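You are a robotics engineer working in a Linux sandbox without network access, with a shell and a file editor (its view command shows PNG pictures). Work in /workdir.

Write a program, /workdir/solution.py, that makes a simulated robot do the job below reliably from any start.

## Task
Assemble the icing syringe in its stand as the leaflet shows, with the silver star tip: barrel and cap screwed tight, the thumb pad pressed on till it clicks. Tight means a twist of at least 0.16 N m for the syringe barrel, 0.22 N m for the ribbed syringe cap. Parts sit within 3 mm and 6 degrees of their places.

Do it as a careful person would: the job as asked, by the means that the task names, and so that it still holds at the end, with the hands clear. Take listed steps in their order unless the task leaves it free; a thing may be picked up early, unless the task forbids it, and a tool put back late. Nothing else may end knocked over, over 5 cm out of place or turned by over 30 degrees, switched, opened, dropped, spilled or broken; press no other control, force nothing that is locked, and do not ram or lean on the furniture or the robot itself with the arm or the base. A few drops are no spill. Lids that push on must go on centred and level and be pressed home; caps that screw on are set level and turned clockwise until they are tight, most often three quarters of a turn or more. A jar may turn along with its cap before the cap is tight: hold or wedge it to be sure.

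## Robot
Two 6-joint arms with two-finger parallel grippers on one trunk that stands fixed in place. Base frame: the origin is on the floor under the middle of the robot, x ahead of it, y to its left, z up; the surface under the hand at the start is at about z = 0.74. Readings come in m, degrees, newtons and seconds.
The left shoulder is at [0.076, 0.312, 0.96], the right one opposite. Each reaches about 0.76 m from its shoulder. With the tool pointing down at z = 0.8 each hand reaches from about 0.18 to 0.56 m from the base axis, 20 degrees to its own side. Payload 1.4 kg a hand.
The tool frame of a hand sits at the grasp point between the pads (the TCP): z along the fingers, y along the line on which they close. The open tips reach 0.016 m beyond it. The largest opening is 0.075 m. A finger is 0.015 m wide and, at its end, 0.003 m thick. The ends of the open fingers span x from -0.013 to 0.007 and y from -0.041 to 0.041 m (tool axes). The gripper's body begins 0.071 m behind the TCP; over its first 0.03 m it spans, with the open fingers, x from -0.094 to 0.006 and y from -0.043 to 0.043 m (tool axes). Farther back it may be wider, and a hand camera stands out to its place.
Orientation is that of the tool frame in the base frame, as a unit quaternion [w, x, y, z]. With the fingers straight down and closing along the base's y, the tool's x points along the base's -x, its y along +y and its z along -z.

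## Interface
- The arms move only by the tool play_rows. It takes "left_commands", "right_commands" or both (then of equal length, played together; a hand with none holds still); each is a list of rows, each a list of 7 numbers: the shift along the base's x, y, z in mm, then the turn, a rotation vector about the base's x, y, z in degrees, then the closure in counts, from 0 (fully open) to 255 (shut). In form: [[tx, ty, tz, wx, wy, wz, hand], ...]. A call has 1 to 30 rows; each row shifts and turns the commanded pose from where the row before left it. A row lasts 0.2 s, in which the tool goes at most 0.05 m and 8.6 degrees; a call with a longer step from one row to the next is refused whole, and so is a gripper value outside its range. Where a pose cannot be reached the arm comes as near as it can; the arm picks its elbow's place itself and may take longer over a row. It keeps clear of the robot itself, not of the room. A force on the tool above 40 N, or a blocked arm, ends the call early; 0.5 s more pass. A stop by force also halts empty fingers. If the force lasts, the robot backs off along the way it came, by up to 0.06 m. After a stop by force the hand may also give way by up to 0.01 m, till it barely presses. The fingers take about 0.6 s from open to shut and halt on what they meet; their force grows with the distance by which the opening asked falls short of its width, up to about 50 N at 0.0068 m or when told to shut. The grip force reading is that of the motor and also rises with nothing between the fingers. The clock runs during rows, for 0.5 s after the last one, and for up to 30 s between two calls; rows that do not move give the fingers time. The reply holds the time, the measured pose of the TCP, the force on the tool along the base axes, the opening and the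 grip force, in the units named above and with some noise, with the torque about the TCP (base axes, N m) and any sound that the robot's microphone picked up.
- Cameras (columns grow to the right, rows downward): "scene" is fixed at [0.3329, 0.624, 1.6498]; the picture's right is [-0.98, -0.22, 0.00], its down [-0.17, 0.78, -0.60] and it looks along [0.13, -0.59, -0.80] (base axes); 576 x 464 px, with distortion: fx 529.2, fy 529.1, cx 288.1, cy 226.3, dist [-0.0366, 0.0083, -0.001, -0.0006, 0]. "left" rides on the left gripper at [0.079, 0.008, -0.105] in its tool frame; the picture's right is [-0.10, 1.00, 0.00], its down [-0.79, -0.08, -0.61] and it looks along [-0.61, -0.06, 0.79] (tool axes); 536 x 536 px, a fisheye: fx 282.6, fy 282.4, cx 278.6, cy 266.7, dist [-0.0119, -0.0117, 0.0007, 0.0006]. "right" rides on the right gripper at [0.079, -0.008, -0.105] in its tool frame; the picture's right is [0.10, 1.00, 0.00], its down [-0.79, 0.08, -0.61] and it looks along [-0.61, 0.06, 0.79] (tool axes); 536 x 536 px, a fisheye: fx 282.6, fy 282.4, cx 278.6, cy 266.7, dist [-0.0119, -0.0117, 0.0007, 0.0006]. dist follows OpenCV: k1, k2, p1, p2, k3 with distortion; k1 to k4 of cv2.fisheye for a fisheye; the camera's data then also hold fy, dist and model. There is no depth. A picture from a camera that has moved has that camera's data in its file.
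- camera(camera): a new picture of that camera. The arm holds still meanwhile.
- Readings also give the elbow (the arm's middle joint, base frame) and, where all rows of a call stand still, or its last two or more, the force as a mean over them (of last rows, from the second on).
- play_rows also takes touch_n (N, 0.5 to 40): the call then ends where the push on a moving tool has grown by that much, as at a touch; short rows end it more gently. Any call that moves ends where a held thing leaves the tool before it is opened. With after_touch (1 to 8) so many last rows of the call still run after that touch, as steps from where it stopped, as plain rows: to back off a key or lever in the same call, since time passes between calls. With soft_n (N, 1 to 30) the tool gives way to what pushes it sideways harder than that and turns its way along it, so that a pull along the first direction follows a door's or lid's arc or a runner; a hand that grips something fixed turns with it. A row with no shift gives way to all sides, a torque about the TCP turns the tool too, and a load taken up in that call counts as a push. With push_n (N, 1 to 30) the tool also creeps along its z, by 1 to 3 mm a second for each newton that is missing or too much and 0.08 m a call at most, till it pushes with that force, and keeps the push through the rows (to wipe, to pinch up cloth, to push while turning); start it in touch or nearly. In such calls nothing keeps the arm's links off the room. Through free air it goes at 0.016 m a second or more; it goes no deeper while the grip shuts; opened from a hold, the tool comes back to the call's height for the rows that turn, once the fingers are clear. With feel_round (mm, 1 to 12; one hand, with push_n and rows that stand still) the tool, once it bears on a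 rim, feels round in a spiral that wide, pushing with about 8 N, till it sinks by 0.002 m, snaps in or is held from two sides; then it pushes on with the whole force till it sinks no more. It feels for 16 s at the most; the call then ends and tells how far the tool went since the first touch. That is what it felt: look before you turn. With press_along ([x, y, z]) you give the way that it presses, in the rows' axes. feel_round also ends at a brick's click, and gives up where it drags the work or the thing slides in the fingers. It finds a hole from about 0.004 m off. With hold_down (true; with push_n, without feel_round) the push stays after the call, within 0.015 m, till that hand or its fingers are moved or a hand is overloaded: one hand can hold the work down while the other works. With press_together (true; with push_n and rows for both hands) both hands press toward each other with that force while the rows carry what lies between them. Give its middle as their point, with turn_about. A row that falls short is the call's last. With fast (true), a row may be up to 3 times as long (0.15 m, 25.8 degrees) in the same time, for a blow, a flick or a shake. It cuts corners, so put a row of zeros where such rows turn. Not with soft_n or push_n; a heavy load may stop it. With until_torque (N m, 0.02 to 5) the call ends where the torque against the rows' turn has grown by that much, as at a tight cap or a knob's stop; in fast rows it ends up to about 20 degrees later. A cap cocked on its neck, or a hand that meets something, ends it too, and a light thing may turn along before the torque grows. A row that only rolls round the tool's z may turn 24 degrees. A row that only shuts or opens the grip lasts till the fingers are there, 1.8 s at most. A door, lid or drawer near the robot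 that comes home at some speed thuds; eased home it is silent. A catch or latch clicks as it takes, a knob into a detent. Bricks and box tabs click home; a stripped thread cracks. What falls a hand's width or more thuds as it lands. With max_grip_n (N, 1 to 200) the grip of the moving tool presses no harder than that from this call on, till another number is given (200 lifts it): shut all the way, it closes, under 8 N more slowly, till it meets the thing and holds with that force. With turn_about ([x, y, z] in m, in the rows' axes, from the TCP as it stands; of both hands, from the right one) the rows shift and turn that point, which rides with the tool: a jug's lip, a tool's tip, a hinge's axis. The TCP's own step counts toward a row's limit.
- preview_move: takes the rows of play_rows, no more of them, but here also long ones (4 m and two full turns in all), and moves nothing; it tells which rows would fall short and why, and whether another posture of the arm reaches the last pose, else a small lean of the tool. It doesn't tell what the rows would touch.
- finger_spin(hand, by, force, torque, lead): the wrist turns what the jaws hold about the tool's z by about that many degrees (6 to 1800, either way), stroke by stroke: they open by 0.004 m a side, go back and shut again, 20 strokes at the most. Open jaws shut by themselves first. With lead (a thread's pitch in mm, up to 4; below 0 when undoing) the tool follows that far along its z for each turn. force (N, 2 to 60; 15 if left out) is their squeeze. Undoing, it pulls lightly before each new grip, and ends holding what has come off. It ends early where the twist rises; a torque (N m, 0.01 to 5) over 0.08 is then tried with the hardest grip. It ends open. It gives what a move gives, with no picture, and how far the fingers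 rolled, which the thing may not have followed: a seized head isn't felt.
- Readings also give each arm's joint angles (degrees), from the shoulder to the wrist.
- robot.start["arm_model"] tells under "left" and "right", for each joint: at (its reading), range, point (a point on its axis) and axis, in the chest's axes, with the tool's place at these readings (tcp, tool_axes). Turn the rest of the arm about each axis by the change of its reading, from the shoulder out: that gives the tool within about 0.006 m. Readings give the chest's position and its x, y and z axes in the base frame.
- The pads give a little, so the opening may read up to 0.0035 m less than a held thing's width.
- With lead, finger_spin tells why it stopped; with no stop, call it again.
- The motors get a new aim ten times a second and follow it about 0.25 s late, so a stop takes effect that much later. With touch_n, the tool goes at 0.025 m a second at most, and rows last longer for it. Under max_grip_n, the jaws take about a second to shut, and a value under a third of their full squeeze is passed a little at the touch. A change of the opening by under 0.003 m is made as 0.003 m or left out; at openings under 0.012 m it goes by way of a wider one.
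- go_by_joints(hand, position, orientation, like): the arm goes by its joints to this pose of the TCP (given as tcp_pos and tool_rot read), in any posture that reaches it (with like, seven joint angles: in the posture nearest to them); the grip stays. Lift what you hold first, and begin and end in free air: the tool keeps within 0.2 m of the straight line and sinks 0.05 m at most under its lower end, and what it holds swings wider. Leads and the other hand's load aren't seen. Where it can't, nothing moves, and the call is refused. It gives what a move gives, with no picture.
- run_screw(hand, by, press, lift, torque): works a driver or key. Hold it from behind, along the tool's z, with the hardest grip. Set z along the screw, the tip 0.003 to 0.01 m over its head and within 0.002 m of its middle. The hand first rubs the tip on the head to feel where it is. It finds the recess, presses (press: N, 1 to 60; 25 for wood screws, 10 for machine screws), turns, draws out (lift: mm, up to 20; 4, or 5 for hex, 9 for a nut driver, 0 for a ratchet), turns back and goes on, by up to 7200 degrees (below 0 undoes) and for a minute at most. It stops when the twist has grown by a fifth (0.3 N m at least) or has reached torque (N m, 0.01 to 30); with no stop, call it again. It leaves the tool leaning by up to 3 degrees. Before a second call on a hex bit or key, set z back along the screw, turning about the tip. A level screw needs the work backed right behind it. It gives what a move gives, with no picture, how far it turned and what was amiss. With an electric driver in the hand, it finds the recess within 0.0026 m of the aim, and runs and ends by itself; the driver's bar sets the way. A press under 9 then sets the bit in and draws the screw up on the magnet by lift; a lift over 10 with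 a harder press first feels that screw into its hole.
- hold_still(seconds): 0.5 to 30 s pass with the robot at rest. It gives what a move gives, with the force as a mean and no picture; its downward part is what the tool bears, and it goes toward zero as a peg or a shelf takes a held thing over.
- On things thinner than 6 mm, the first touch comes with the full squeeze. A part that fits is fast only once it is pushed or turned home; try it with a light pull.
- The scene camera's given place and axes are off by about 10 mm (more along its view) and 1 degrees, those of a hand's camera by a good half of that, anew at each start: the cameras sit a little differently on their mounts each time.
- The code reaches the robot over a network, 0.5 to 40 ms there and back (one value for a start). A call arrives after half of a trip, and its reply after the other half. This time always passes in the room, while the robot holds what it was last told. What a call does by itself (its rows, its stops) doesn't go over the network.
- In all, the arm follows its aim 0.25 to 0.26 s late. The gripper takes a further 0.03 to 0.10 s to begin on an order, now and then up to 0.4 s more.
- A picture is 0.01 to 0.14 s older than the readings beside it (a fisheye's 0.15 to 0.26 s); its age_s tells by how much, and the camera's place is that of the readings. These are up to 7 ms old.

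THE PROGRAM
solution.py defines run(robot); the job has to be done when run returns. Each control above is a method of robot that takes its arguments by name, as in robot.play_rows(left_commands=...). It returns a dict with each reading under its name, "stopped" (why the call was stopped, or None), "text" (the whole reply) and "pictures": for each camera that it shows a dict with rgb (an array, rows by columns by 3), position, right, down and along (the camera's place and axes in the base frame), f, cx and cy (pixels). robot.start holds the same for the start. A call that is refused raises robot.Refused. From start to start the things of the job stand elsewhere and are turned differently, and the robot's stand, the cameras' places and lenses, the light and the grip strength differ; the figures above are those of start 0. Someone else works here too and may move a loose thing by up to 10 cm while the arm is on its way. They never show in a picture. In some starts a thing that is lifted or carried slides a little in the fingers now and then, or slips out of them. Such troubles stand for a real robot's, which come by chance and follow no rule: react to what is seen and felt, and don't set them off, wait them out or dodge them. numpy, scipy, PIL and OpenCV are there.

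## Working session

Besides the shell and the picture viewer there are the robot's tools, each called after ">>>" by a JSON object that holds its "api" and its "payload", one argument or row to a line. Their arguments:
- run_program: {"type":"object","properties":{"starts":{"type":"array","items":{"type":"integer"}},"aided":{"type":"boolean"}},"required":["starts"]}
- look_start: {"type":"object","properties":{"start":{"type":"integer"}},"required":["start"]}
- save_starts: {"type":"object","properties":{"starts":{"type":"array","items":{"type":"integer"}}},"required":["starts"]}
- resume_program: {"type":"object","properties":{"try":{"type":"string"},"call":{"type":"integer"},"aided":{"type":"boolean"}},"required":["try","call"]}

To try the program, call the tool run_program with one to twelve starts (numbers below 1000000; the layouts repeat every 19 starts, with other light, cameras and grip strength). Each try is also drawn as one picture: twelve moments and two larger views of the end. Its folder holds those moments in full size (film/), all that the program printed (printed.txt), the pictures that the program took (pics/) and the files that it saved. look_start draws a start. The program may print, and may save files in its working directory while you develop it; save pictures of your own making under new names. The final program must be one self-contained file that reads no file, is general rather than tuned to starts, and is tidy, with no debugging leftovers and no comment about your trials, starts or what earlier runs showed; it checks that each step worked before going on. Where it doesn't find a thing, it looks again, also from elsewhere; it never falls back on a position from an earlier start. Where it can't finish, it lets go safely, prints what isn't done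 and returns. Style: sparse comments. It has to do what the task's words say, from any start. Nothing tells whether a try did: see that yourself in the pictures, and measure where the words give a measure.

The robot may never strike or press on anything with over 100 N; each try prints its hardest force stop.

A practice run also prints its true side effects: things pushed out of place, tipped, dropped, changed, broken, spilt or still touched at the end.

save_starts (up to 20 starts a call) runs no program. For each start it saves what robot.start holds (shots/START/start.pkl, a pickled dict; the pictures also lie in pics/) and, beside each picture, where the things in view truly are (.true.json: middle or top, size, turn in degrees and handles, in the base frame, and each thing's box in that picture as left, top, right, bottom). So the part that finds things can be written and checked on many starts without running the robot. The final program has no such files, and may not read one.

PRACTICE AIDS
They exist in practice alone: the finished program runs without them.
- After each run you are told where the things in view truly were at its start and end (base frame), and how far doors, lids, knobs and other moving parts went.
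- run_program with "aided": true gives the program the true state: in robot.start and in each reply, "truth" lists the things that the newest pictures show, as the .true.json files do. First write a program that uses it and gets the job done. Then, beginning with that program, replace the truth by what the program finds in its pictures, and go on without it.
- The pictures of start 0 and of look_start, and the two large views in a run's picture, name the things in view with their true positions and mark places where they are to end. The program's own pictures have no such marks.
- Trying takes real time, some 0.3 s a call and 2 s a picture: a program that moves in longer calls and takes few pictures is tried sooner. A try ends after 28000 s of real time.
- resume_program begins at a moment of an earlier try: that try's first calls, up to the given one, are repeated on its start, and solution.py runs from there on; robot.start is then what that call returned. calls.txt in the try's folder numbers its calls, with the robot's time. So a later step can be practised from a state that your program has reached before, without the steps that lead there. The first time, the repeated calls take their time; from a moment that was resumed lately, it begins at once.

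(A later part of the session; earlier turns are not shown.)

```bash
cd /workdir && cat src/arm.py src/route.py; cat sol_dev.py
```

```text
from belief import *
from chain import *

NONE = np.zeros(6)
STAND_WEIGHT = 14


class Arm:
    """One arm. Poses are true ones in the room's frame; joint angles are those that the motors read."""
    STIFFNESS = np.array([80, 80, 80, 12, 10, 10])
    GRAIN = rad([0.08, 0.3, 0.22, 0.3, 0.3, 0.3])
    STICK = rad([0, 0.1, 0.05, 0.22, 0.2, 0.25])
    DRIFT = rad([0.15, 0.05, 0.05, 0.5, 0.5, 0.35])
    LEAD = rad(11)
    PIVOT = pose(p=[0.5, 0, 0.8])

    def __init__(self, robot, side, belief):
        self.robot, self.side, self.belief = robot, side, belief
        self.sign = 1 if side == 'left' else -1
        self.chain = Chain(robot.start['arm_model'][side], side)
        self.offsets = belief.claim(rad([0.5, 0.15, 0.15, 3, 1.5, 3]))
        self.drift = belief.claim(self.DRIFT)
        self.sag = belief.claim(NONE)
        self.footing = belief.claim(spread(np.array([10, 4, 3]), 0.5))
        self.mount, self.cast = MOUNTS[side], np.zeros(3, np.float32)
        self.closure, self.held, self.width, self.clicked = 0, None, 0.0, False
        self.limits = self.chain.range + rad([[0.5, 0.5, 20, 0.5, 0.5, 0.5], [-0.5] * 6])
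        self.read(robot.start)
        self.aim, self.seen_at = self.chain.forward(self.q), self.q

    def read(self, reply):
        self.reply = reply
        q = self.chain.angles(reply[self.side + '_joint angles'])
        J = self.chain.jacobian(q)[:3]
        miss = reply[self.side + '_tcp_pos'] - self.chain.forward(q)[:3, 3]
        self.q = q + J.T @ np.linalg.solve(J @ J.T + 0.01 * np.eye(3), miss)
        self.gap = reply[self.side + '_finger_gap']
        self.force = np.array(reply[self.side + '_force'])
        self.clicked |= any(sound in reply.get('text', '') for sound in ('snap', 'click'))

    def errors(self):
        x = self.belief.x
        return nudged(self.PIVOT, x[self.footing]) @ inv(self.PIVOT), x[self.offsets] + x[self.drift] + x[self.sag]

    def links(self, q):
        W, error = self.errors()
        points, axes, T = self.chain.links(q + error)
        return apply(W, points), axes @ W[:3, :3].T, W @ T

    def solve(self, T):
        W, error = self.errors()
        return self.chain.inverse(inv(W) @ T, error)

    @property
    def pose(self):
        return self.links(self.q)[2]

    def jacobian(self):
        points, axes, _ = self.links(self.q)
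        J = np.zeros((6, len(self.belief.x)))
        J[:, self.offsets] = J[:, self.drift] = J[:, self.sag] = np.c_[np.cross(points, axes), axes].T
        J[:, self.footing] = twists(np.eye(3), self.PIVOT[:3, 3])
        return J

    def motion_at(self, point, q=None):
        """How a point that rides with the hand shifts, and the hand turns, with each joint."""
        points, axes, _ = self.links(self.q if q is None else q)
        return np.c_[np.cross(axes, point - points), axes].T

    def picture(self):
        view = View(self.robot.camera(camera=self.side)['pictures'][self.side])
        way = norm(self.q - self.seen_at)
        keep = np.full(6, np.exp(-way ** 2 - 0.2 * way))
        keep[0] *= 0.5 if abs(self.q - self.seen_at)[0] > rad(0.1) else 0.97
        self.belief.fade(self.drift, keep, self.DRIFT * np.sqrt(1.01 - keep ** 2))
        self.belief.fade(self.sag, 0, self.DRIFT * 3 * self.heavy)
        self.seen_at = self.q
        return view

    @property
    def gripping(self):
        return self.closure == 255 and self.gap > 0.003

    @property
    def heavy(self):
        return bool(self.held) and self.held.name == 'stand'

    def commands(self, q, way, push=NONE, point=(0, 0, 0)):
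        """Motor aims that lead each joint by its friction, bear the load and push with a wrench at a point of the tool."""
        points, axes, T = self.links(q)
        torques = self.torques(points, axes, apply(T, np.array([point])), np.asarray(push))
        if self.heavy:
            torques += self.torques(points, axes, apply(T @ inv(self.pose), self.held.centre[None]), np.r_[STAND_WEIGHT * Z, 0, 0, 0])
        width, middle = self.chain.friction(q, torques)
        return np.clip(q + middle + way * width + torques / self.STIFFNESS, *self.limits)

    @staticmethod
    def torques(points, axes, point, wrench):
        return np.sum(axes * (np.cross(point - points, wrench[..., None, :3]) + wrench[..., None, 3:]), -1)

    def go(self, command):
        """Give the motors one aim, in absolute terms. Close to the other hand only rows are accepted."""
        aim = self.chain.forward(command)
        quaternion = Rotation.from_matrix(aim[:3, :3]).as_quat()[[3, 0, 1, 2]]
        try:
            self.read(self.robot.go_by_joints(hand=self.side, position=aim[:3, 3].tolist(), orientation=quaternion.tolist()))
        except self.robot.Refused:
            note('REFUSED')
            return self.play(command[None])
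        self.aim = self.chain.forward(self.q) if self.reply['stopped'] else aim
        return not self.reply['stopped']

    def relax(self):
        self.go(self.commands(self.q, 0))

    def play(self, commands):
        """Play motor aims, one a row. Tells whether they all ran."""
        rows, aims = [], [self.aim]
        for T in self.chain.forward(commands):
            d = offset(aims[-1], T)
            n = int(max(norm(d[:3]) / 0.045, deg(norm(d[3:])) / 8)) + 1
            rows += [[*map(float, d[:3] * 1000 / n), *map(float, deg(d[3:]) / n), self.closure]] * n
            aims += [nudged(aims[-1], d * (i + 1) / n) for i in range(n)]
        for i in range(0, len(rows), 30):
            try:
                self.read(self.robot.play_rows(**{self.side + '_commands': rows[i:i + 30]}))
            except self.robot.Refused:
                self.aim = aims[i]
                return False
            if self.reply['stopped'] or 'out of reach' in self.reply['text']:
                self.aim = self.chain.forward(self.q)
                return False
        self.aim = aims[-1]
        return True

    def haul(self, commands):
        """Give motor aims one by one, never leading the shoulder by more than counts as a blocked arm."""
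        twice = np.repeat(commands, 2, 0)
        commands = (twice[1:] + twice[:-1]) / 2
        while len(commands):
            least = self.q[1] - self.LEAD
            n = max(np.cumprod(commands[:4, 1] > least).sum(), 1)
            command, commands = commands[n - 1], commands[n:]
            command[1] = max(command[1], least)
            if not self.go(command):
                return False
        return True

    def follow(self, path, push=NONE, point=(0, 0, 0), rest=True):
        """Go through joint angles, pushing all the while, and then let the joints rest."""
        ways, anchor, way = [], self.q, np.zeros(6)
        for q, ahead in zip(path, [*path[1:], path[-1]]):
            moves = abs(ahead - anchor) > self.GRAIN / 2
            way, anchor = np.where(moves, np.sign(ahead - anchor), way), np.where(moves, q, anchor)
            ways.append(way)
        commands = self.commands(path, np.array(ways), push, point)
        if self.heavy:
            done = self.haul(commands)
        else:
            done = self.play(np.array([*commands, commands[-1], *[commands[-1], self.commands(path[-1], 0)] * rest]))
        record(self, path, commands, ways, push, rest, done)
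        if not done:
            self.relax()
        note('      follow', self.side[0], len(path), 'miss', np.round(deg(self.q - path[-1]), 2).tolist(), 'way', way.astype(int).tolist(), 'F', self.force.tolist(), 'bend', int(deg(self.q[2]) + 76))
        return done

    def line(self, goal, step=0.008, start=None):
        """Joint angles along a straight line to a pose, and their least slack."""
        start = self.pose if start is None else start
        d = offset(start, goal)
        n = int(max(norm(d[:3]) / step, norm(d[3:]) / step * 0.15)) + 1
        path, slack = self.solve(np.array([nudged(start, d * (i + 1) / n) for i in range(n)]))
        return path, slack.min()

    def sweep(self, goal, start=None):
        """Joint angles along an eased straight line of the joints."""
        start = self.q if start is None else start
        n = int(np.max(deg(abs(goal - start)) / [3, 3, 3, 5, 5, 7])) + 2
        t = np.arange(1, n + 1) / n
        return start + np.outer(0.6 * t + 0.4 * (0.5 - 0.5 * np.cos(np.pi * t)), goal - start)

    def settle(self, goal, point, allow, slant=False):
        """Bring a point of the hand within the allowed error, moving only such joints as help.
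        With slant, what counts is where the point would land if the shoulder alone lowered it."""
        choices = (np.arange(1, 64)[:, None] >> np.arange(6)) & 1
        allow = allow * (1 + 2 * ramp(deg(self.q[2]), -20, -45))
        for _ in range(6):
            here = apply(self.pose @ inv(goal), point)
            J, W = self.motion_at(here), np.eye(6)
            if slant:
                W[:2, 2] = -J[:2, 1] / J[2, 1]
            miss = W @ np.r_[point - here, offset(self.pose, goal)[3:]] / allow
            note('      settle', miss * allow)
            if abs(miss).max() < 1 or norm((miss * allow)[:3]) > 0.012:
                return
            J = W @ J / allow[:, None] * choices[:, None]
            Jt = np.swapaxes(J, 1, 2)
            steps = np.linalg.solve(Jt @ J + np.eye(6) / rad(3) ** 2, (Jt @ miss)[..., None])[..., 0]
            steps = np.sign(steps) * np.maximum(abs(steps), self.GRAIN) * choices
            cost = np.sum(((J @ steps[..., None])[..., 0] - miss) ** 2, 1) + np.sum((J * self.GRAIN * 0.6) ** 2, (1, 2))
            step = steps[np.argmin(cost)]
            self.go(self.commands(self.q + step + np.sign(step) * self.STICK, np.sign(step)))
            self.relax()

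    def counts(self, gap):
        return int(np.clip(round((OPEN - gap) / OPEN * 255), 0, 255))

    def set_gap(self, gap, newtons=200):
        self.closure = self.counts(gap)
        self.read(self.robot.play_rows(**{self.side + '_commands': [[0] * 6 + [self.closure]]}, max_grip_n=newtons))
        if self.reply['stopped']:
            self.relax()
from arm import *
from scipy.spatial import cKDTree


class Stuck(Exception):
    """A step cannot be done, or did not work."""


def hand_skin(gap):
    t = np.linspace(0, 1, 6)[:, None, None]
    corners = hand_corners(gap)
    pieces = corners[:11], corners[11:22], corners[22:58:3], corners[58::4]
    return np.concatenate([corners] + [(P * t + np.roll(P, k, 0) * (1 - t))[1:-1].reshape(-1, 3) for P in pieces for k in (2, 4)])


def link_points(arm, q):
    joints = arm.links(q)[0]
    t = np.linspace(0, 1, 7)[:, None]
    return np.concatenate([joints[..., None, 2, :] * (1 - t) + joints[..., None, 3, :] * t, joints[..., None, 4, :]], -2)


class Room:
    """What one arm has to keep clear of."""

    def __init__(self, scene, arm, skip=(), partner=True):
        self.arm, self.board = arm, scene['board']
        skip = [*skip, *filter(None, [arm.held, not partner and scene.other(arm).held])]
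        things = [t for t in scene.things.values() if t.known and t.name not in ('table', 'board')
                  and t not in skip and not (t.parent in skip and t.parent.parent is arm)]
        clouds = [apply(t.pose, np.r_[t.shape.skin[:int(t.size * 8000)], t.shape.P[::4]]) for t in things]
        clouds.append(grid([0.12, 0.16], np.arange(-0.45, 0.46, 0.025), np.arange(0.74, 0.92, 0.025)))
        self.cloud, self.links = np.concatenate(clouds), np.full((1, 3), 9.0)
        self.tree = cKDTree(self.cloud)
        if partner:
            other = scene.other(arm)
            self.add(apply(other.pose, hand_skin(other.gap)), link_points(other, other.q))

    def add(self, hand, links):
        self.cloud, self.links = np.r_[self.cloud, hand], np.r_[self.links, links]
        self.tree = cKDTree(self.cloud)

    def around(self, T, gap):
        """How far the hand at each pose is from other things."""
        middle = apply(T, np.array([[-0.02, 0, -0.07]]))[:, 0]
        cloud = self.cloud[cKDTree(middle).query(self.cloud, distance_upper_bound=0.19)[0] < 1]
        room = hand_distance(apply(inv(T), self.links), gap).min(1) - 0.05
        if len(cloud):
            room = np.minimum(room, hand_distance(apply(np.float32(inv(T)), np.float32(cloud)), gap).min(1))
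        return np.minimum(room, 0.05)

    def in_sight(self, T, gap, P):
        """The share of the points that the camera sees past the fingers, with the hand at each pose."""
        P, eye = apply(inv(T), P), self.arm.mount[:3, 3]
        return np.mean((angle(P - eye, self.arm.mount[:3, 2]) < 52) & ~hand_hides(P, eye, gap[:, None], False), 1)

    def screened(self, T):
        """Whether something stands between the camera and the fingertips, with the hand at each pose."""
        line = np.linspace(self.arm.mount[:3, 3], 0.008 * Z, 20)[:-3]
        return self.tree.query(apply(T, line), distance_upper_bound=0.005)[0].min(-1) < 1

    def clearance(self, q):
        """The least distance of the arm and its load from everything else."""
        arm, T, links = self.arm, self.arm.links(q)[2], link_points(self.arm, q)
        rooms = [self.around(T, arm.gap), over_ground(self.board, apply(T, hand_corners(arm.gap))),
                 over_ground(self.board, links) - 0.045, self.tree.query(links, distance_upper_bound=0.1)[0].min(1) - 0.045,
                 norm(links[:, :, None] - self.links, axis=-1).min((1, 2)) - 0.11]
        if arm.held:
            P = apply(T @ inv(arm.pose) @ arm.held.pose, arm.held.shape.skin[:120])
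            rooms += [over_ground(self.board, P) - 0.002, self.tree.query(P, distance_upper_bound=0.05)[0].min(1) - 0.004]
        return np.min(rooms, 0)

    def route(self, goal):
        """Joint angles along a clear way to the goal."""
        arm, best = self.arm, (-1, None)
        ends = np.array([arm.q, goal])
        places, rooms = arm.links(ends)[2][:, :3, 3], 0.7 * self.clearance(ends) - 0.001
        for stops in self.detours(goal):
            stops = np.clip([*stops, goal], *(arm.chain.range + [[0.03], [-0.03]]))
            path = np.concatenate([arm.sweep(b, a) for a, b in zip([arm.q, *stops], stops)])
            fine = np.concatenate([path, (path[1:] + path[:-1]) / 2])
            away = norm(arm.links(fine)[2][:, None, :3, 3] - places, axis=2)
            spare = np.min(self.clearance(fine) - np.minimum(0.04 if arm.heavy else 0.025, (rooms + 0.25 * away).min(1)))
            best = max(best, (spare, path), key=lambda b: b[0])
            if spare > 0:
                break
        if best[0] < (-0.02 if arm.heavy else -0.008):
            raise Stuck('no clear way for the %s arm' % arm.side)
        return best[1]

    def detours(self, goal):
        arm = self.arm

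        def above(q, rise):
            T = arm.links(q)[2]
            up, slack = arm.solve(shifted(T, rise * (Z + 0.3 * unit((arm.chain.base - T[:3, 3]) * [1, 1, 0]))))
            return up if slack > 0 else q + rise * np.array([0, -2.5, 0.5, 0, 0, 0])

        yield []
        for rise in (0.04, 0.08, 0.14, 0.2):
            first, last = above(arm.q, rise), above(goal, rise)
            yield from ([above((arm.q + goal) / 2, rise)], [first], [last], [first, last])
        chance = np.random.default_rng(0)
        for _ in range(80):
            rises, t = chance.uniform(0, 0.15, 3), chance.uniform(0, 1, 6)
            between = arm.q * t + goal * (1 - t) + chance.normal(0, [0.2, 0.2, 0.2, 0.3, 0.2, 0])
            yield [above(q, rise) for q, rise in zip((arm.q, between, goal), rises)]
import sys,os
os.environ['OMP_NUM_THREADS']=os.environ['OPENBLAS_NUM_THREADS']='1'
sys.path[:0]=['/workdir/src']
from devlog import *
from job import *
import job
FROM=None;UPTO='pad'
def run(robot):
    robot=begin(robot);names=list(SEATS)
    if FROM: w=restore('/workdir/runs/%s/ck_%s.pkl'%FROM,robot);names=names[names.index(FROM[1]):]
    else: w=Dev.job=Job(robot)
    try:
        for n in names[:names.index(UPTO)+1]:
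            checkpoint(w,n);w.do(n);note('DONE',n,tru(w.scene,n))
    except Stuck as e: print('NOT DONE',n,e);note('GAVE UP',n,e)
    w.finish();print(final(w))
```

```bash
cd /workdir && python build.py && cat src/scene.py src/find.py
```

```text
lines 2156 dups set()
unused top ['camera_pose']
unused methods []
unused attrs {'force', 'rgb'}
dev words []
long lines [146, 836, 1253, 1522, 1877, 1943]
from arm import *
from find import *

WOOD = np.float32([5.13, 5.0, 4.74])


class Scene:
    def __init__(self, robot):
        self.belief = Belief()
        self.arms = [Arm(robot, side, self.belief) for side in ('left', 'right')]
        self.things = {name: Thing(name, shape, self.belief) for name, shape in shapes().items()}
        views = [self.calibrate(arm, View(robot.start['pictures'][arm.side])) for arm in self.arms]
        self.find_board(views)
        for arm, view in zip(self.arms, views):
            self.see(arm, view)

    def __getitem__(self, name):
        return self.things[name]

    def other(self, arm):
        return self.arms[arm is self.arms[0]]

    def calibrate(self, arm, view):
        """Find the camera's place on the hand, and its colour cast from the bare table."""
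        arm.mount = fit_mount([view], arm.side)
        self.prepare(arm, view)
        uv = view.project(grid(np.arange(0.27, 0.38, 0.005), np.arange(-0.45, 0.45, 0.01), [TABLE]))
        seen = sample(view.free, uv)[0] > 0.99
        arm.cast = view.cast = np.median(np.log(sample(view.image, uv)[0][seen] + 12), 0) - WOOD
        return view

    def prepare(self, arm, view):
        view.cast, view.pose = arm.cast, arm.pose @ arm.mount
        view.free *= 1 - hand_mask(view, arm.mount, arm.gap)
        return view

    def find_board(self, views):
        P = grid(np.arange(-0.125, 0.13, 0.025), np.arange(-0.4875, 0.5, 0.025), [0])
        sign = np.where((abs(P[:, 0]) < 0.07) & (abs(P[:, 1]) < 0.4), 1, -1)
        places = grid(np.arange(0.38, 0.68, 0.01), np.arange(-0.25, 0.25, 0.01), [BOARD])
        score = sum(sample((v.cue('blue') - v.cue('wood')) * v.free, v.project(places[:, None] + P)) @ sign for v in views)
        T = pose(p=places[np.argmax(score)])
        self['board'].put(T, spread(np.array([30, 30, 0]), np.array([0, 0, 0.3])))
        for name in ('table', 'block', 'plain tip'):
            self[name].put(T, spread(0, 0), self['board'])

    def see(self, arm, view):
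        """Correct the belief with one picture."""
        other, eye = self.other(arm), view.pose[:3, 3]
        back = inv(other.pose)
        hand = lambda P, eye: hand_hides(apply(back, P), apply(back, eye), other.gap)
        things = [t for t in self.things.values() if t.known]
        things = [t for t in things if angle(t.centre - eye, view.pose[:3, 2]) < 62 + deg(t.size / norm(t.centre - eye))]
        solid = [t for t in things if not t.shape.clear and t.name != 'table']
        screens = [[screen(s) for s in solid if s is not t and overlap(s, t, eye)] + [hand] for t in things]
        belief, x, P, best = self.belief, self.belief.x, self.belief.P, (-1,)
        for doubt in (0, 1.5, 4):
            belief.x, belief.P = x.copy(), P.copy()
            belief.fade(arm.offsets, 1, doubt * (arm.DRIFT + rad(0.1)))
            sightings = [Sighting(view, *pair) for pair in zip(things, screens)]
            absorb(belief, arm, sightings)
            weights = np.array([min(s.count, 80) * (s.thing is not arm.held) for s in sightings])
            fit = (weights @ [min(s.score, 0.6) for s in sightings] + 10) / (weights.sum() + 20)
            note('      fit', doubt, fit)
            best = max(best, (fit - 0.03 * (doubt > 0), sightings, belief.x, belief.P), key=lambda b: b[0])
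            if fit > 0.42:
                break
        _, sightings, belief.x, belief.P = best
        view.pose, view.sightings = arm.pose @ arm.mount, {s.thing.name: s for s in sightings}
        view.on_board = inv(self['board'].pose) @ view.pose
        view.load = arm.held and view.project(apply(arm.held.pose, arm.held.shape.P))
        seen(self, arm, view)
        return view

    def freedom(self, thing):
        """How a part may have shifted unnoticed: between the jaws, or on what it stands on."""
        if thing.parent in self.arms:
            return spread(np.array([2, 0.5, 2]), np.array([1.5, 4, 1.5]))
        upright = abs(thing.pose[2, 2]) > 0.999
        return spread(np.array([2, 2, 0.5]), np.array([0.2, 0.2, 5])) if upright else spread(2, 5)

    def nearby(self, view, thing, most=28):
        """The believed pose, and those close to it in which a part's outline shows best."""
        frame = thing.parent.pose if thing.parent in self.arms else pose(spin(X, np.pi / 2), thing.centre)
        steps, angles = np.linspace(-0.018, 0.018, 25), rad(np.arange(-most, most + 1, 4))
        shifts = grid(steps, [0], steps) @ frame[:3, :3].T
        turned = frame @ pose(spin(Y, angles)) @ inv(frame) @ thing.pose
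        total, weight = np.swapaxes([view.match(thing, T, shifts, view.free, 150) for T in turned], 0, 1)
        fit = total / (weight + 0.1) - 4 * norm(shifts, axis=1) - 4 / most * abs(angles[:, None])
        peaks = np.flatnonzero(fit.ravel() == ndimage.maximum_filter(fit.reshape(-1, 25, 25), 3).ravel())
        best = np.unravel_index(peaks[np.argsort(-fit.flat[peaks])[:5]], fit.shape)
        return [thing.pose, *shifted(turned[best[0]], shifts[best[1]])]

    def reconsider(self, arm, view, thing, guesses, sigma, inertia=0):
        """Try other poses of a thing against a picture, and keep the one that fits clearly best.
        With inertia, a pose has to fit the better the farther off it is."""
        belief, usual = self.belief, view.sightings[thing.name]
        first = thing.base, belief.x, belief.P
        best, ends = (usual.merit(thing.pose) + 0.08, usual, *first), np.outer([0, thing.height], Z)
        were = apply(thing.pose, ends)
        for T in guesses:
            belief.x, belief.P = first[1].copy(), first[2].copy()
            thing.put(T, sigma, thing.parent)
            trial = Sighting(view, thing, usual.screens)
            absorb(belief, arm, [trial])
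            note('      guess', thing.name, usual.score, trial.score, trial.merit(thing.pose), trial.count, offset(T, thing.pose))
            merit = trial.merit(thing.pose) - inertia * min(norm(apply(thing.pose, ends) - were, axis=1).mean(), 0.015)
            if merit > best[0] and trial.count > 0.6 * usual.count:
                best = merit, trial, thing.base, belief.x, belief.P
        view.sightings[thing.name], thing.base, belief.x, belief.P = best[1:]

    def locate(self, views):
        """Find the leaflet and the loose parts: where they were if they still show there, else anywhere on the table."""
        for view in views:
            view.pose = self['board'].pose @ view.on_board
            if view.load is not None:
                cv2.fillConvexPoly(view.free, cv2.convexHull(np.int32(view.load)), 0)
        search, doubtful = Search(views, [self[name] for name in ('table', 'board', 'block', 'plain tip')]), []

        def accept(thing, merit, T):
            note('found', thing.name, merit, None if T is None else T[:3, 3], tru(self, thing.name, room=T))
            thing.merit = merit
            if merit < 0.45:
                thing.forget()
            else:
                self.lay(thing, T, spread(3, 4) if thing.name in RESTS else spread(4, 1))
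                for part in self.things.values():
                    if thing in (part, part.parent):
                        search.claim(part)

        for thing in map(self.things.get, ('leaflet', *RESTS)):
            if thing.parent in (None, self['board']):
                found = search.again(thing) if thing.known else (0, None)
                accept(thing, *found) if found[0] > 0.6 and found[0] > 0.8 * thing.merit else doubtful.append((thing, found))
        for thing, found in doubtful:
            fresh = search.part(thing) if thing.name in RESTS else search.leaflet(thing)
            accept(thing, *max(found, fresh, key=lambda f: f[0]))

    def lay(self, thing, T, sigma):
        """Note a part as lying loose. One that stands about level on the table or the board is taken to do so exactly."""
        up = np.sign(T[2, 2]) * T[:3, 2]
        level = nudged(T @ pose(p=thing.middle), np.r_[0, 0, 0, rotvec(align(up, Z))]) @ pose(p=-thing.middle)
        lowest = apply(level, thing.shape.P)[:, 2].min()
        sunk = lowest - (BOARD if lowest > TABLE + 0.005 else TABLE)
        if angle(up, Z) < (6 if thing.size > 0.05 else 9) and abs(sunk) < 0.004:
            T, sigma = shifted(level, -sunk * Z), np.minimum(sigma, [1, 1, 0.0004, 0.02, 0.02, 1])
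        thing.put(T, sigma, self['board'])

    def attach(self, thing, arm, G):
        """Note a part as held: the jaws have centred it and turned it square to them."""
        T = inv(arm.pose) @ thing.pose
        held = apply(inv(G), [0, 0, 0]) - inv(G)[:3, 2] * inv(G)[:3, 2].dot(inv(G)[:3, 3])
        point, axis = apply(T @ G, held), unit(T[:3, 2] * [1, 0, 1])
        R = align(inv(G)[:3, 2], axis) @ inv(G)[:3, :3]
        thing.put(arm.pose @ pose(R, point * [1, 0, 1] - R @ apply(G, held)), spread(np.array([1.5, 0.3, 1.5]), np.array([1.5, 3, 1.5])), arm)
        arm.held = thing
from belief import *

ROUND, HALF = range(0, 360, 15), range(0, 180, 15)
RESTS = {'stand': [(0, [0, 20, 40])],
         'grip': [(0, HALF)],
         'nose': [(0, [0, 20, 40]), (180, [0, 20, 40]), (90, ROUND[::2])],
         'pad': [(0, [0]), (180, [0]), (53, ROUND[::2])],
         'roll': [(0, [0]), (90, HALF)],
         'cap': [(0, [0]), (180, [0]), (90, ROUND[::2])],
         'barrel': [(90, ROUND), (0, [0]), (180, [0])],
         'plunger': [(0, [0]), (99, ROUND), (66, ROUND)],
         'tip': [(0, [0]), (82, ROUND), (180, [0])]}
PIVOTS = {'barrel': [46.5, 53.5, 60.5], 'pad': [10, 15], 'nose': [10, 15], 'cap': [8.5]}
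RINGS = pose(p=np.outer([-1, 1, -2, 2, -3], 0.014 * Z))


def rivals(thing, T):
    """The given pose and those that look much like it."""
    others = list(RINGS[:2]) * (thing.name == 'barrel')
    others += [pose(spin(Z, rad(a))) for a in (20, 40) if thing.name in ('nose', 'stand')]
    flips = [pose(DOWN, z * Z / 500) for z in PIVOTS.get(thing.name, [])]
    turns = [np.eye(4)] + others * (thing.name == 'nose')
    return [T, *(T @ D for D in others), *(T @ F @ D for F in flips for D in turns)]


def mirages(thing, eye):
    """Poses in which a squat part has much the same outline from one eye: mirrored about the line of sight, or level."""
    T, middle = thing.pose, pose(p=-thing.middle)
    turns = [spin(unit(eye - thing.centre), np.pi) @ T[:3, :3] @ flip for flip in (np.eye(3), DOWN)]
    turns += [align(up * T[:3, 2], Z) @ T[:3, :3] for up in (1, -1)]
    return [pose(R, thing.centre) @ middle for R in turns if angle(R[:, 2], T[:3, 2]) > 10]


class Search:
    """Looks for things in a set of pictures whose viewpoints are known."""

    def __init__(self, views, known):
        self.views, self.board, self.known = views, known[1], []
        x, y, _ = known[0].pose[:3, 3]
        self.axes = x + np.arange(-0.31, 0.27, 0.006), y + np.arange(-0.6, 0.6, 0.006), np.arange(0.746, 0.805, 0.011)
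        self.unclaimed = [v.free.copy() for v in views]
        self.pixels = [v.project(grid(*self.axes).reshape(len(self.axes[0]), -1, 3)) for v in views]
        self.filled = np.exp(-0.8 * sum(sample(v.free * (1 - v.cue('odd')), uv) for v, uv in zip(views, self.pixels)))
        for thing in known:
            self.claim(thing)

    def claim(self, thing):
        """Leave out of the search whatever a known thing accounts for."""
        self.known += [thing] * (thing.name != 'table')
        for view, mask in zip(self.views, self.unclaimed):
            uv = np.int32(view.project(apply(thing.pose, thing.shape.P)))
            if thing.name == 'table':
                d = view.lens.rays(np.dstack(np.indices(mask.shape)[::-1])[::4, ::4] + 1.5) @ view.pose[:3, :3].T
                P = view.pose[:3, 3] + d * (TABLE - view.pose[2, 3]) / np.minimum(d[..., 2:], -1e-3)
                on = np.all(abs(P - thing.centre)[..., :2] < np.ptp(thing.shape.box, axis=0)[:2] / 2 - 0.02, -1)
                mask *= cv2.resize(np.float32(on), mask.shape[::-1])
            elif thing.name == 'board':
                for point in uv.tolist():
                    cv2.circle(mask, point, 5, 0, -1)
            else:
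                cv2.fillConvexPoly(mask, cv2.convexHull(uv), 0)
                cv2.polylines(mask, [cv2.convexHull(uv)], True, 0, 11 if thing.name == 'leaflet' else 5)

    def places(self, thing, count):
        """The likeliest spots of the table for a part."""
        votes, voters = 0, 1.5
        for view, mask, uv in zip(self.views, self.unclaimed, self.pixels):
            votes, voters = votes + sample(view.cue(thing.colour or 'odd') * mask, uv), voters + sample(mask, uv)
        votes = (votes * self.filled / voters).reshape([len(a) for a in self.axes])
        votes = ndimage.gaussian_filter(np.sum(votes ** 2, 2), 0.35 * thing.size / 0.006)
        peaks = np.argwhere((votes == ndimage.maximum_filter(votes, 5)) & (votes > 0.08 * votes.max() + 1e-4))
        peaks = peaks[np.argsort(-votes[tuple(peaks.T)])[:count]]
        return [np.array([self.axes[0][i], self.axes[1][j], 0.765]) for i, j in peaks]

    def nearest(self, thing, place, count=5):
        around = place + grid(*[[-0.4 * thing.size, 0.4 * thing.size]] * 2, [0])
        merit = [sample(v.free + mask, v.project(around)).mean() / norm(place - v.pose[:3, 3])
                 for v, mask in zip(self.views, self.unclaimed)]
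        return [i for i in np.argsort(merit)[::-1][:count] if merit[i] > 0.5]

    def slide(self, thing, T, shifts, chosen):
        """The shift of pose T at which the thing's outline fits best, and how well."""
        total, weight = sum(self.views[i].match(thing, T, shifts, 0.7 * self.unclaimed[i] + 0.3 * self.views[i].free)
                            for i in chosen) + np.outer([0, 0.5], np.ones(len(shifts)))
        best = np.argmax(total / weight)
        return total[best] / weight[best], shifted(T, shifts[best])

    def refine(self, thing, T, chosen, sigma, reaches=(9, 7, 5, 4, 3, 3, 3)):
        """Fit the edges in all chosen pictures. Gives the share of edges that were found, and the pose."""
        screens = [screen(t) for t in self.known if not t.shape.clear and
                   (t.name == 'board' or norm(t.centre - apply(T, thing.middle)) < t.size + thing.size + 0.08)]
        sightings = [Sighting(self.views[i], thing, screens) for i in chosen]
        start, x = T @ pose(p=thing.middle), np.zeros(6)
        gap = lambda T: over_ground(self.board, apply(T, thing.shape.P))
        for reach in reaches:
            A = twists(np.eye(3), apply(T, thing.middle))
            H, g = map(sum, zip(*(s.measure(T, s.view.pose, reach, 8) for s in sightings)))
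            rests = np.eye(6)[2] / 0.002 ** 2 * (abs(gap(T)) < 0.01 and thing.name in RESTS)
            x += np.linalg.solve(A.T @ H @ A + np.diag(sigma ** -2 + rests), A.T @ g - x / sigma ** 2 - rests * gap(T))
            T = nudged(start, x) @ pose(p=-thing.middle)
        counts = np.sqrt([s.count for s in sightings])
        fit = self.slide(thing, T, np.zeros((1, 3)), chosen)[0]
        unlikely = 30 * (max(-gap(T) - 0.002, 0) + np.clip(gap(T) - 0.003, 0, 0.003)) * (thing.name in RESTS)
        return counts @ [s.merit(T) for s in sightings] / (counts.sum() + 3) + 0.4 * fit - unlikely, T

    def tipped(self, thing, T):
        """Poses tipped over the board's edge, for a squat part that stands across it."""
        centre = apply(T, thing.middle)
        beside = abs(centre - self.board.centre)[:2] - self.board.shape.box[1, :2]
        out = np.sign(centre - self.board.centre) * np.eye(3)[np.argmax(beside)]
        if abs(beside.max()) > thing.size or thing.size > 0.03:
            return []
        return [pose(rot(np.cross(Z, out) * rad(a)) @ T[:3, :3], centre) @ pose(p=-thing.middle) for a in (10, 20)]

    def leaflet(self, thing):
        shifts = grid(np.arange(-0.1, 0.1, 0.01), np.arange(-0.4, 0.4, 0.015), [0])
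        centre = self.board.centre + [0.17, -0.1, -0.005]
        chosen = range(len(self.views))
        found = [self.slide(thing, pose(spin(Z, rad(a)) @ spin(X, np.pi / 2), centre), shifts, chosen) for a in range(-24, 25, 4)]
        T = max(found, key=lambda f: f[0])[1]
        return self.refine(thing, T, chosen, spread(np.array([20, 20, 1]), np.array([0.3, 0.3, 5])), (14, 10, 7, 5, 3, 3))

    def again(self, thing):
        """How well a thing fits near where it was."""
        chosen = self.nearest(thing, thing.centre)
        return self.refine(thing, thing.pose, chosen, spread(5, 8 if thing.name in RESTS else 1)) if chosen else (0, None)

    def part(self, thing):
        """The pose of a part and the share of its edges that were found."""
        shifts = grid(*[np.linspace(-0.45, 0.45, 11) * thing.size] * 2, [0, BOARD - TABLE])
        places = [(place, self.nearest(thing, place)) for place in self.places(thing, 3)]
        best = 0, None, None
        for tilt, turns in RESTS[thing.name]:
            found = []
            for R in spin(Z, rad(turns)) @ spin(Y, rad(tilt)):
                skin = thing.shape.skin @ R.T
                for place, chosen in places:
                    T = pose(R, [*(place - skin.mean(0))[:2], TABLE - skin[:, 2].min()])
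                    found.append((*self.slide(thing, T, shifts, chosen[:4]), chosen))
            found.sort(key=lambda f: -f[0])
            tried = [(*self.refine(thing, T, chosen, spread(8, 15)), chosen) for fit, T, chosen in found[:3]
                     if chosen and fit > 0.75 * found[0][0]]
            note(thing.name, tilt, np.round([p[0][:2] for p in places], 2).tolist(), np.round([f[0] for f in found[:4]], 2), np.round([f[0] for f in tried], 2))
            best = max(tried + [best], key=lambda f: f[0])
            if best[0] > 0.85:
                break
        if best[1] is None:
            return 0, None
        *best, chosen = best
        for variants in (rivals, self.tipped):
            tried = [self.refine(thing, T, chosen, spread(5, 10), (7, 5, 4, 3, 3)) for T in variants(thing, best[1])]
            note('   rivals', np.round([f[0] for f in tried], 2))
            best = max(tried + [best], key=lambda f: f[0])
        return best
```

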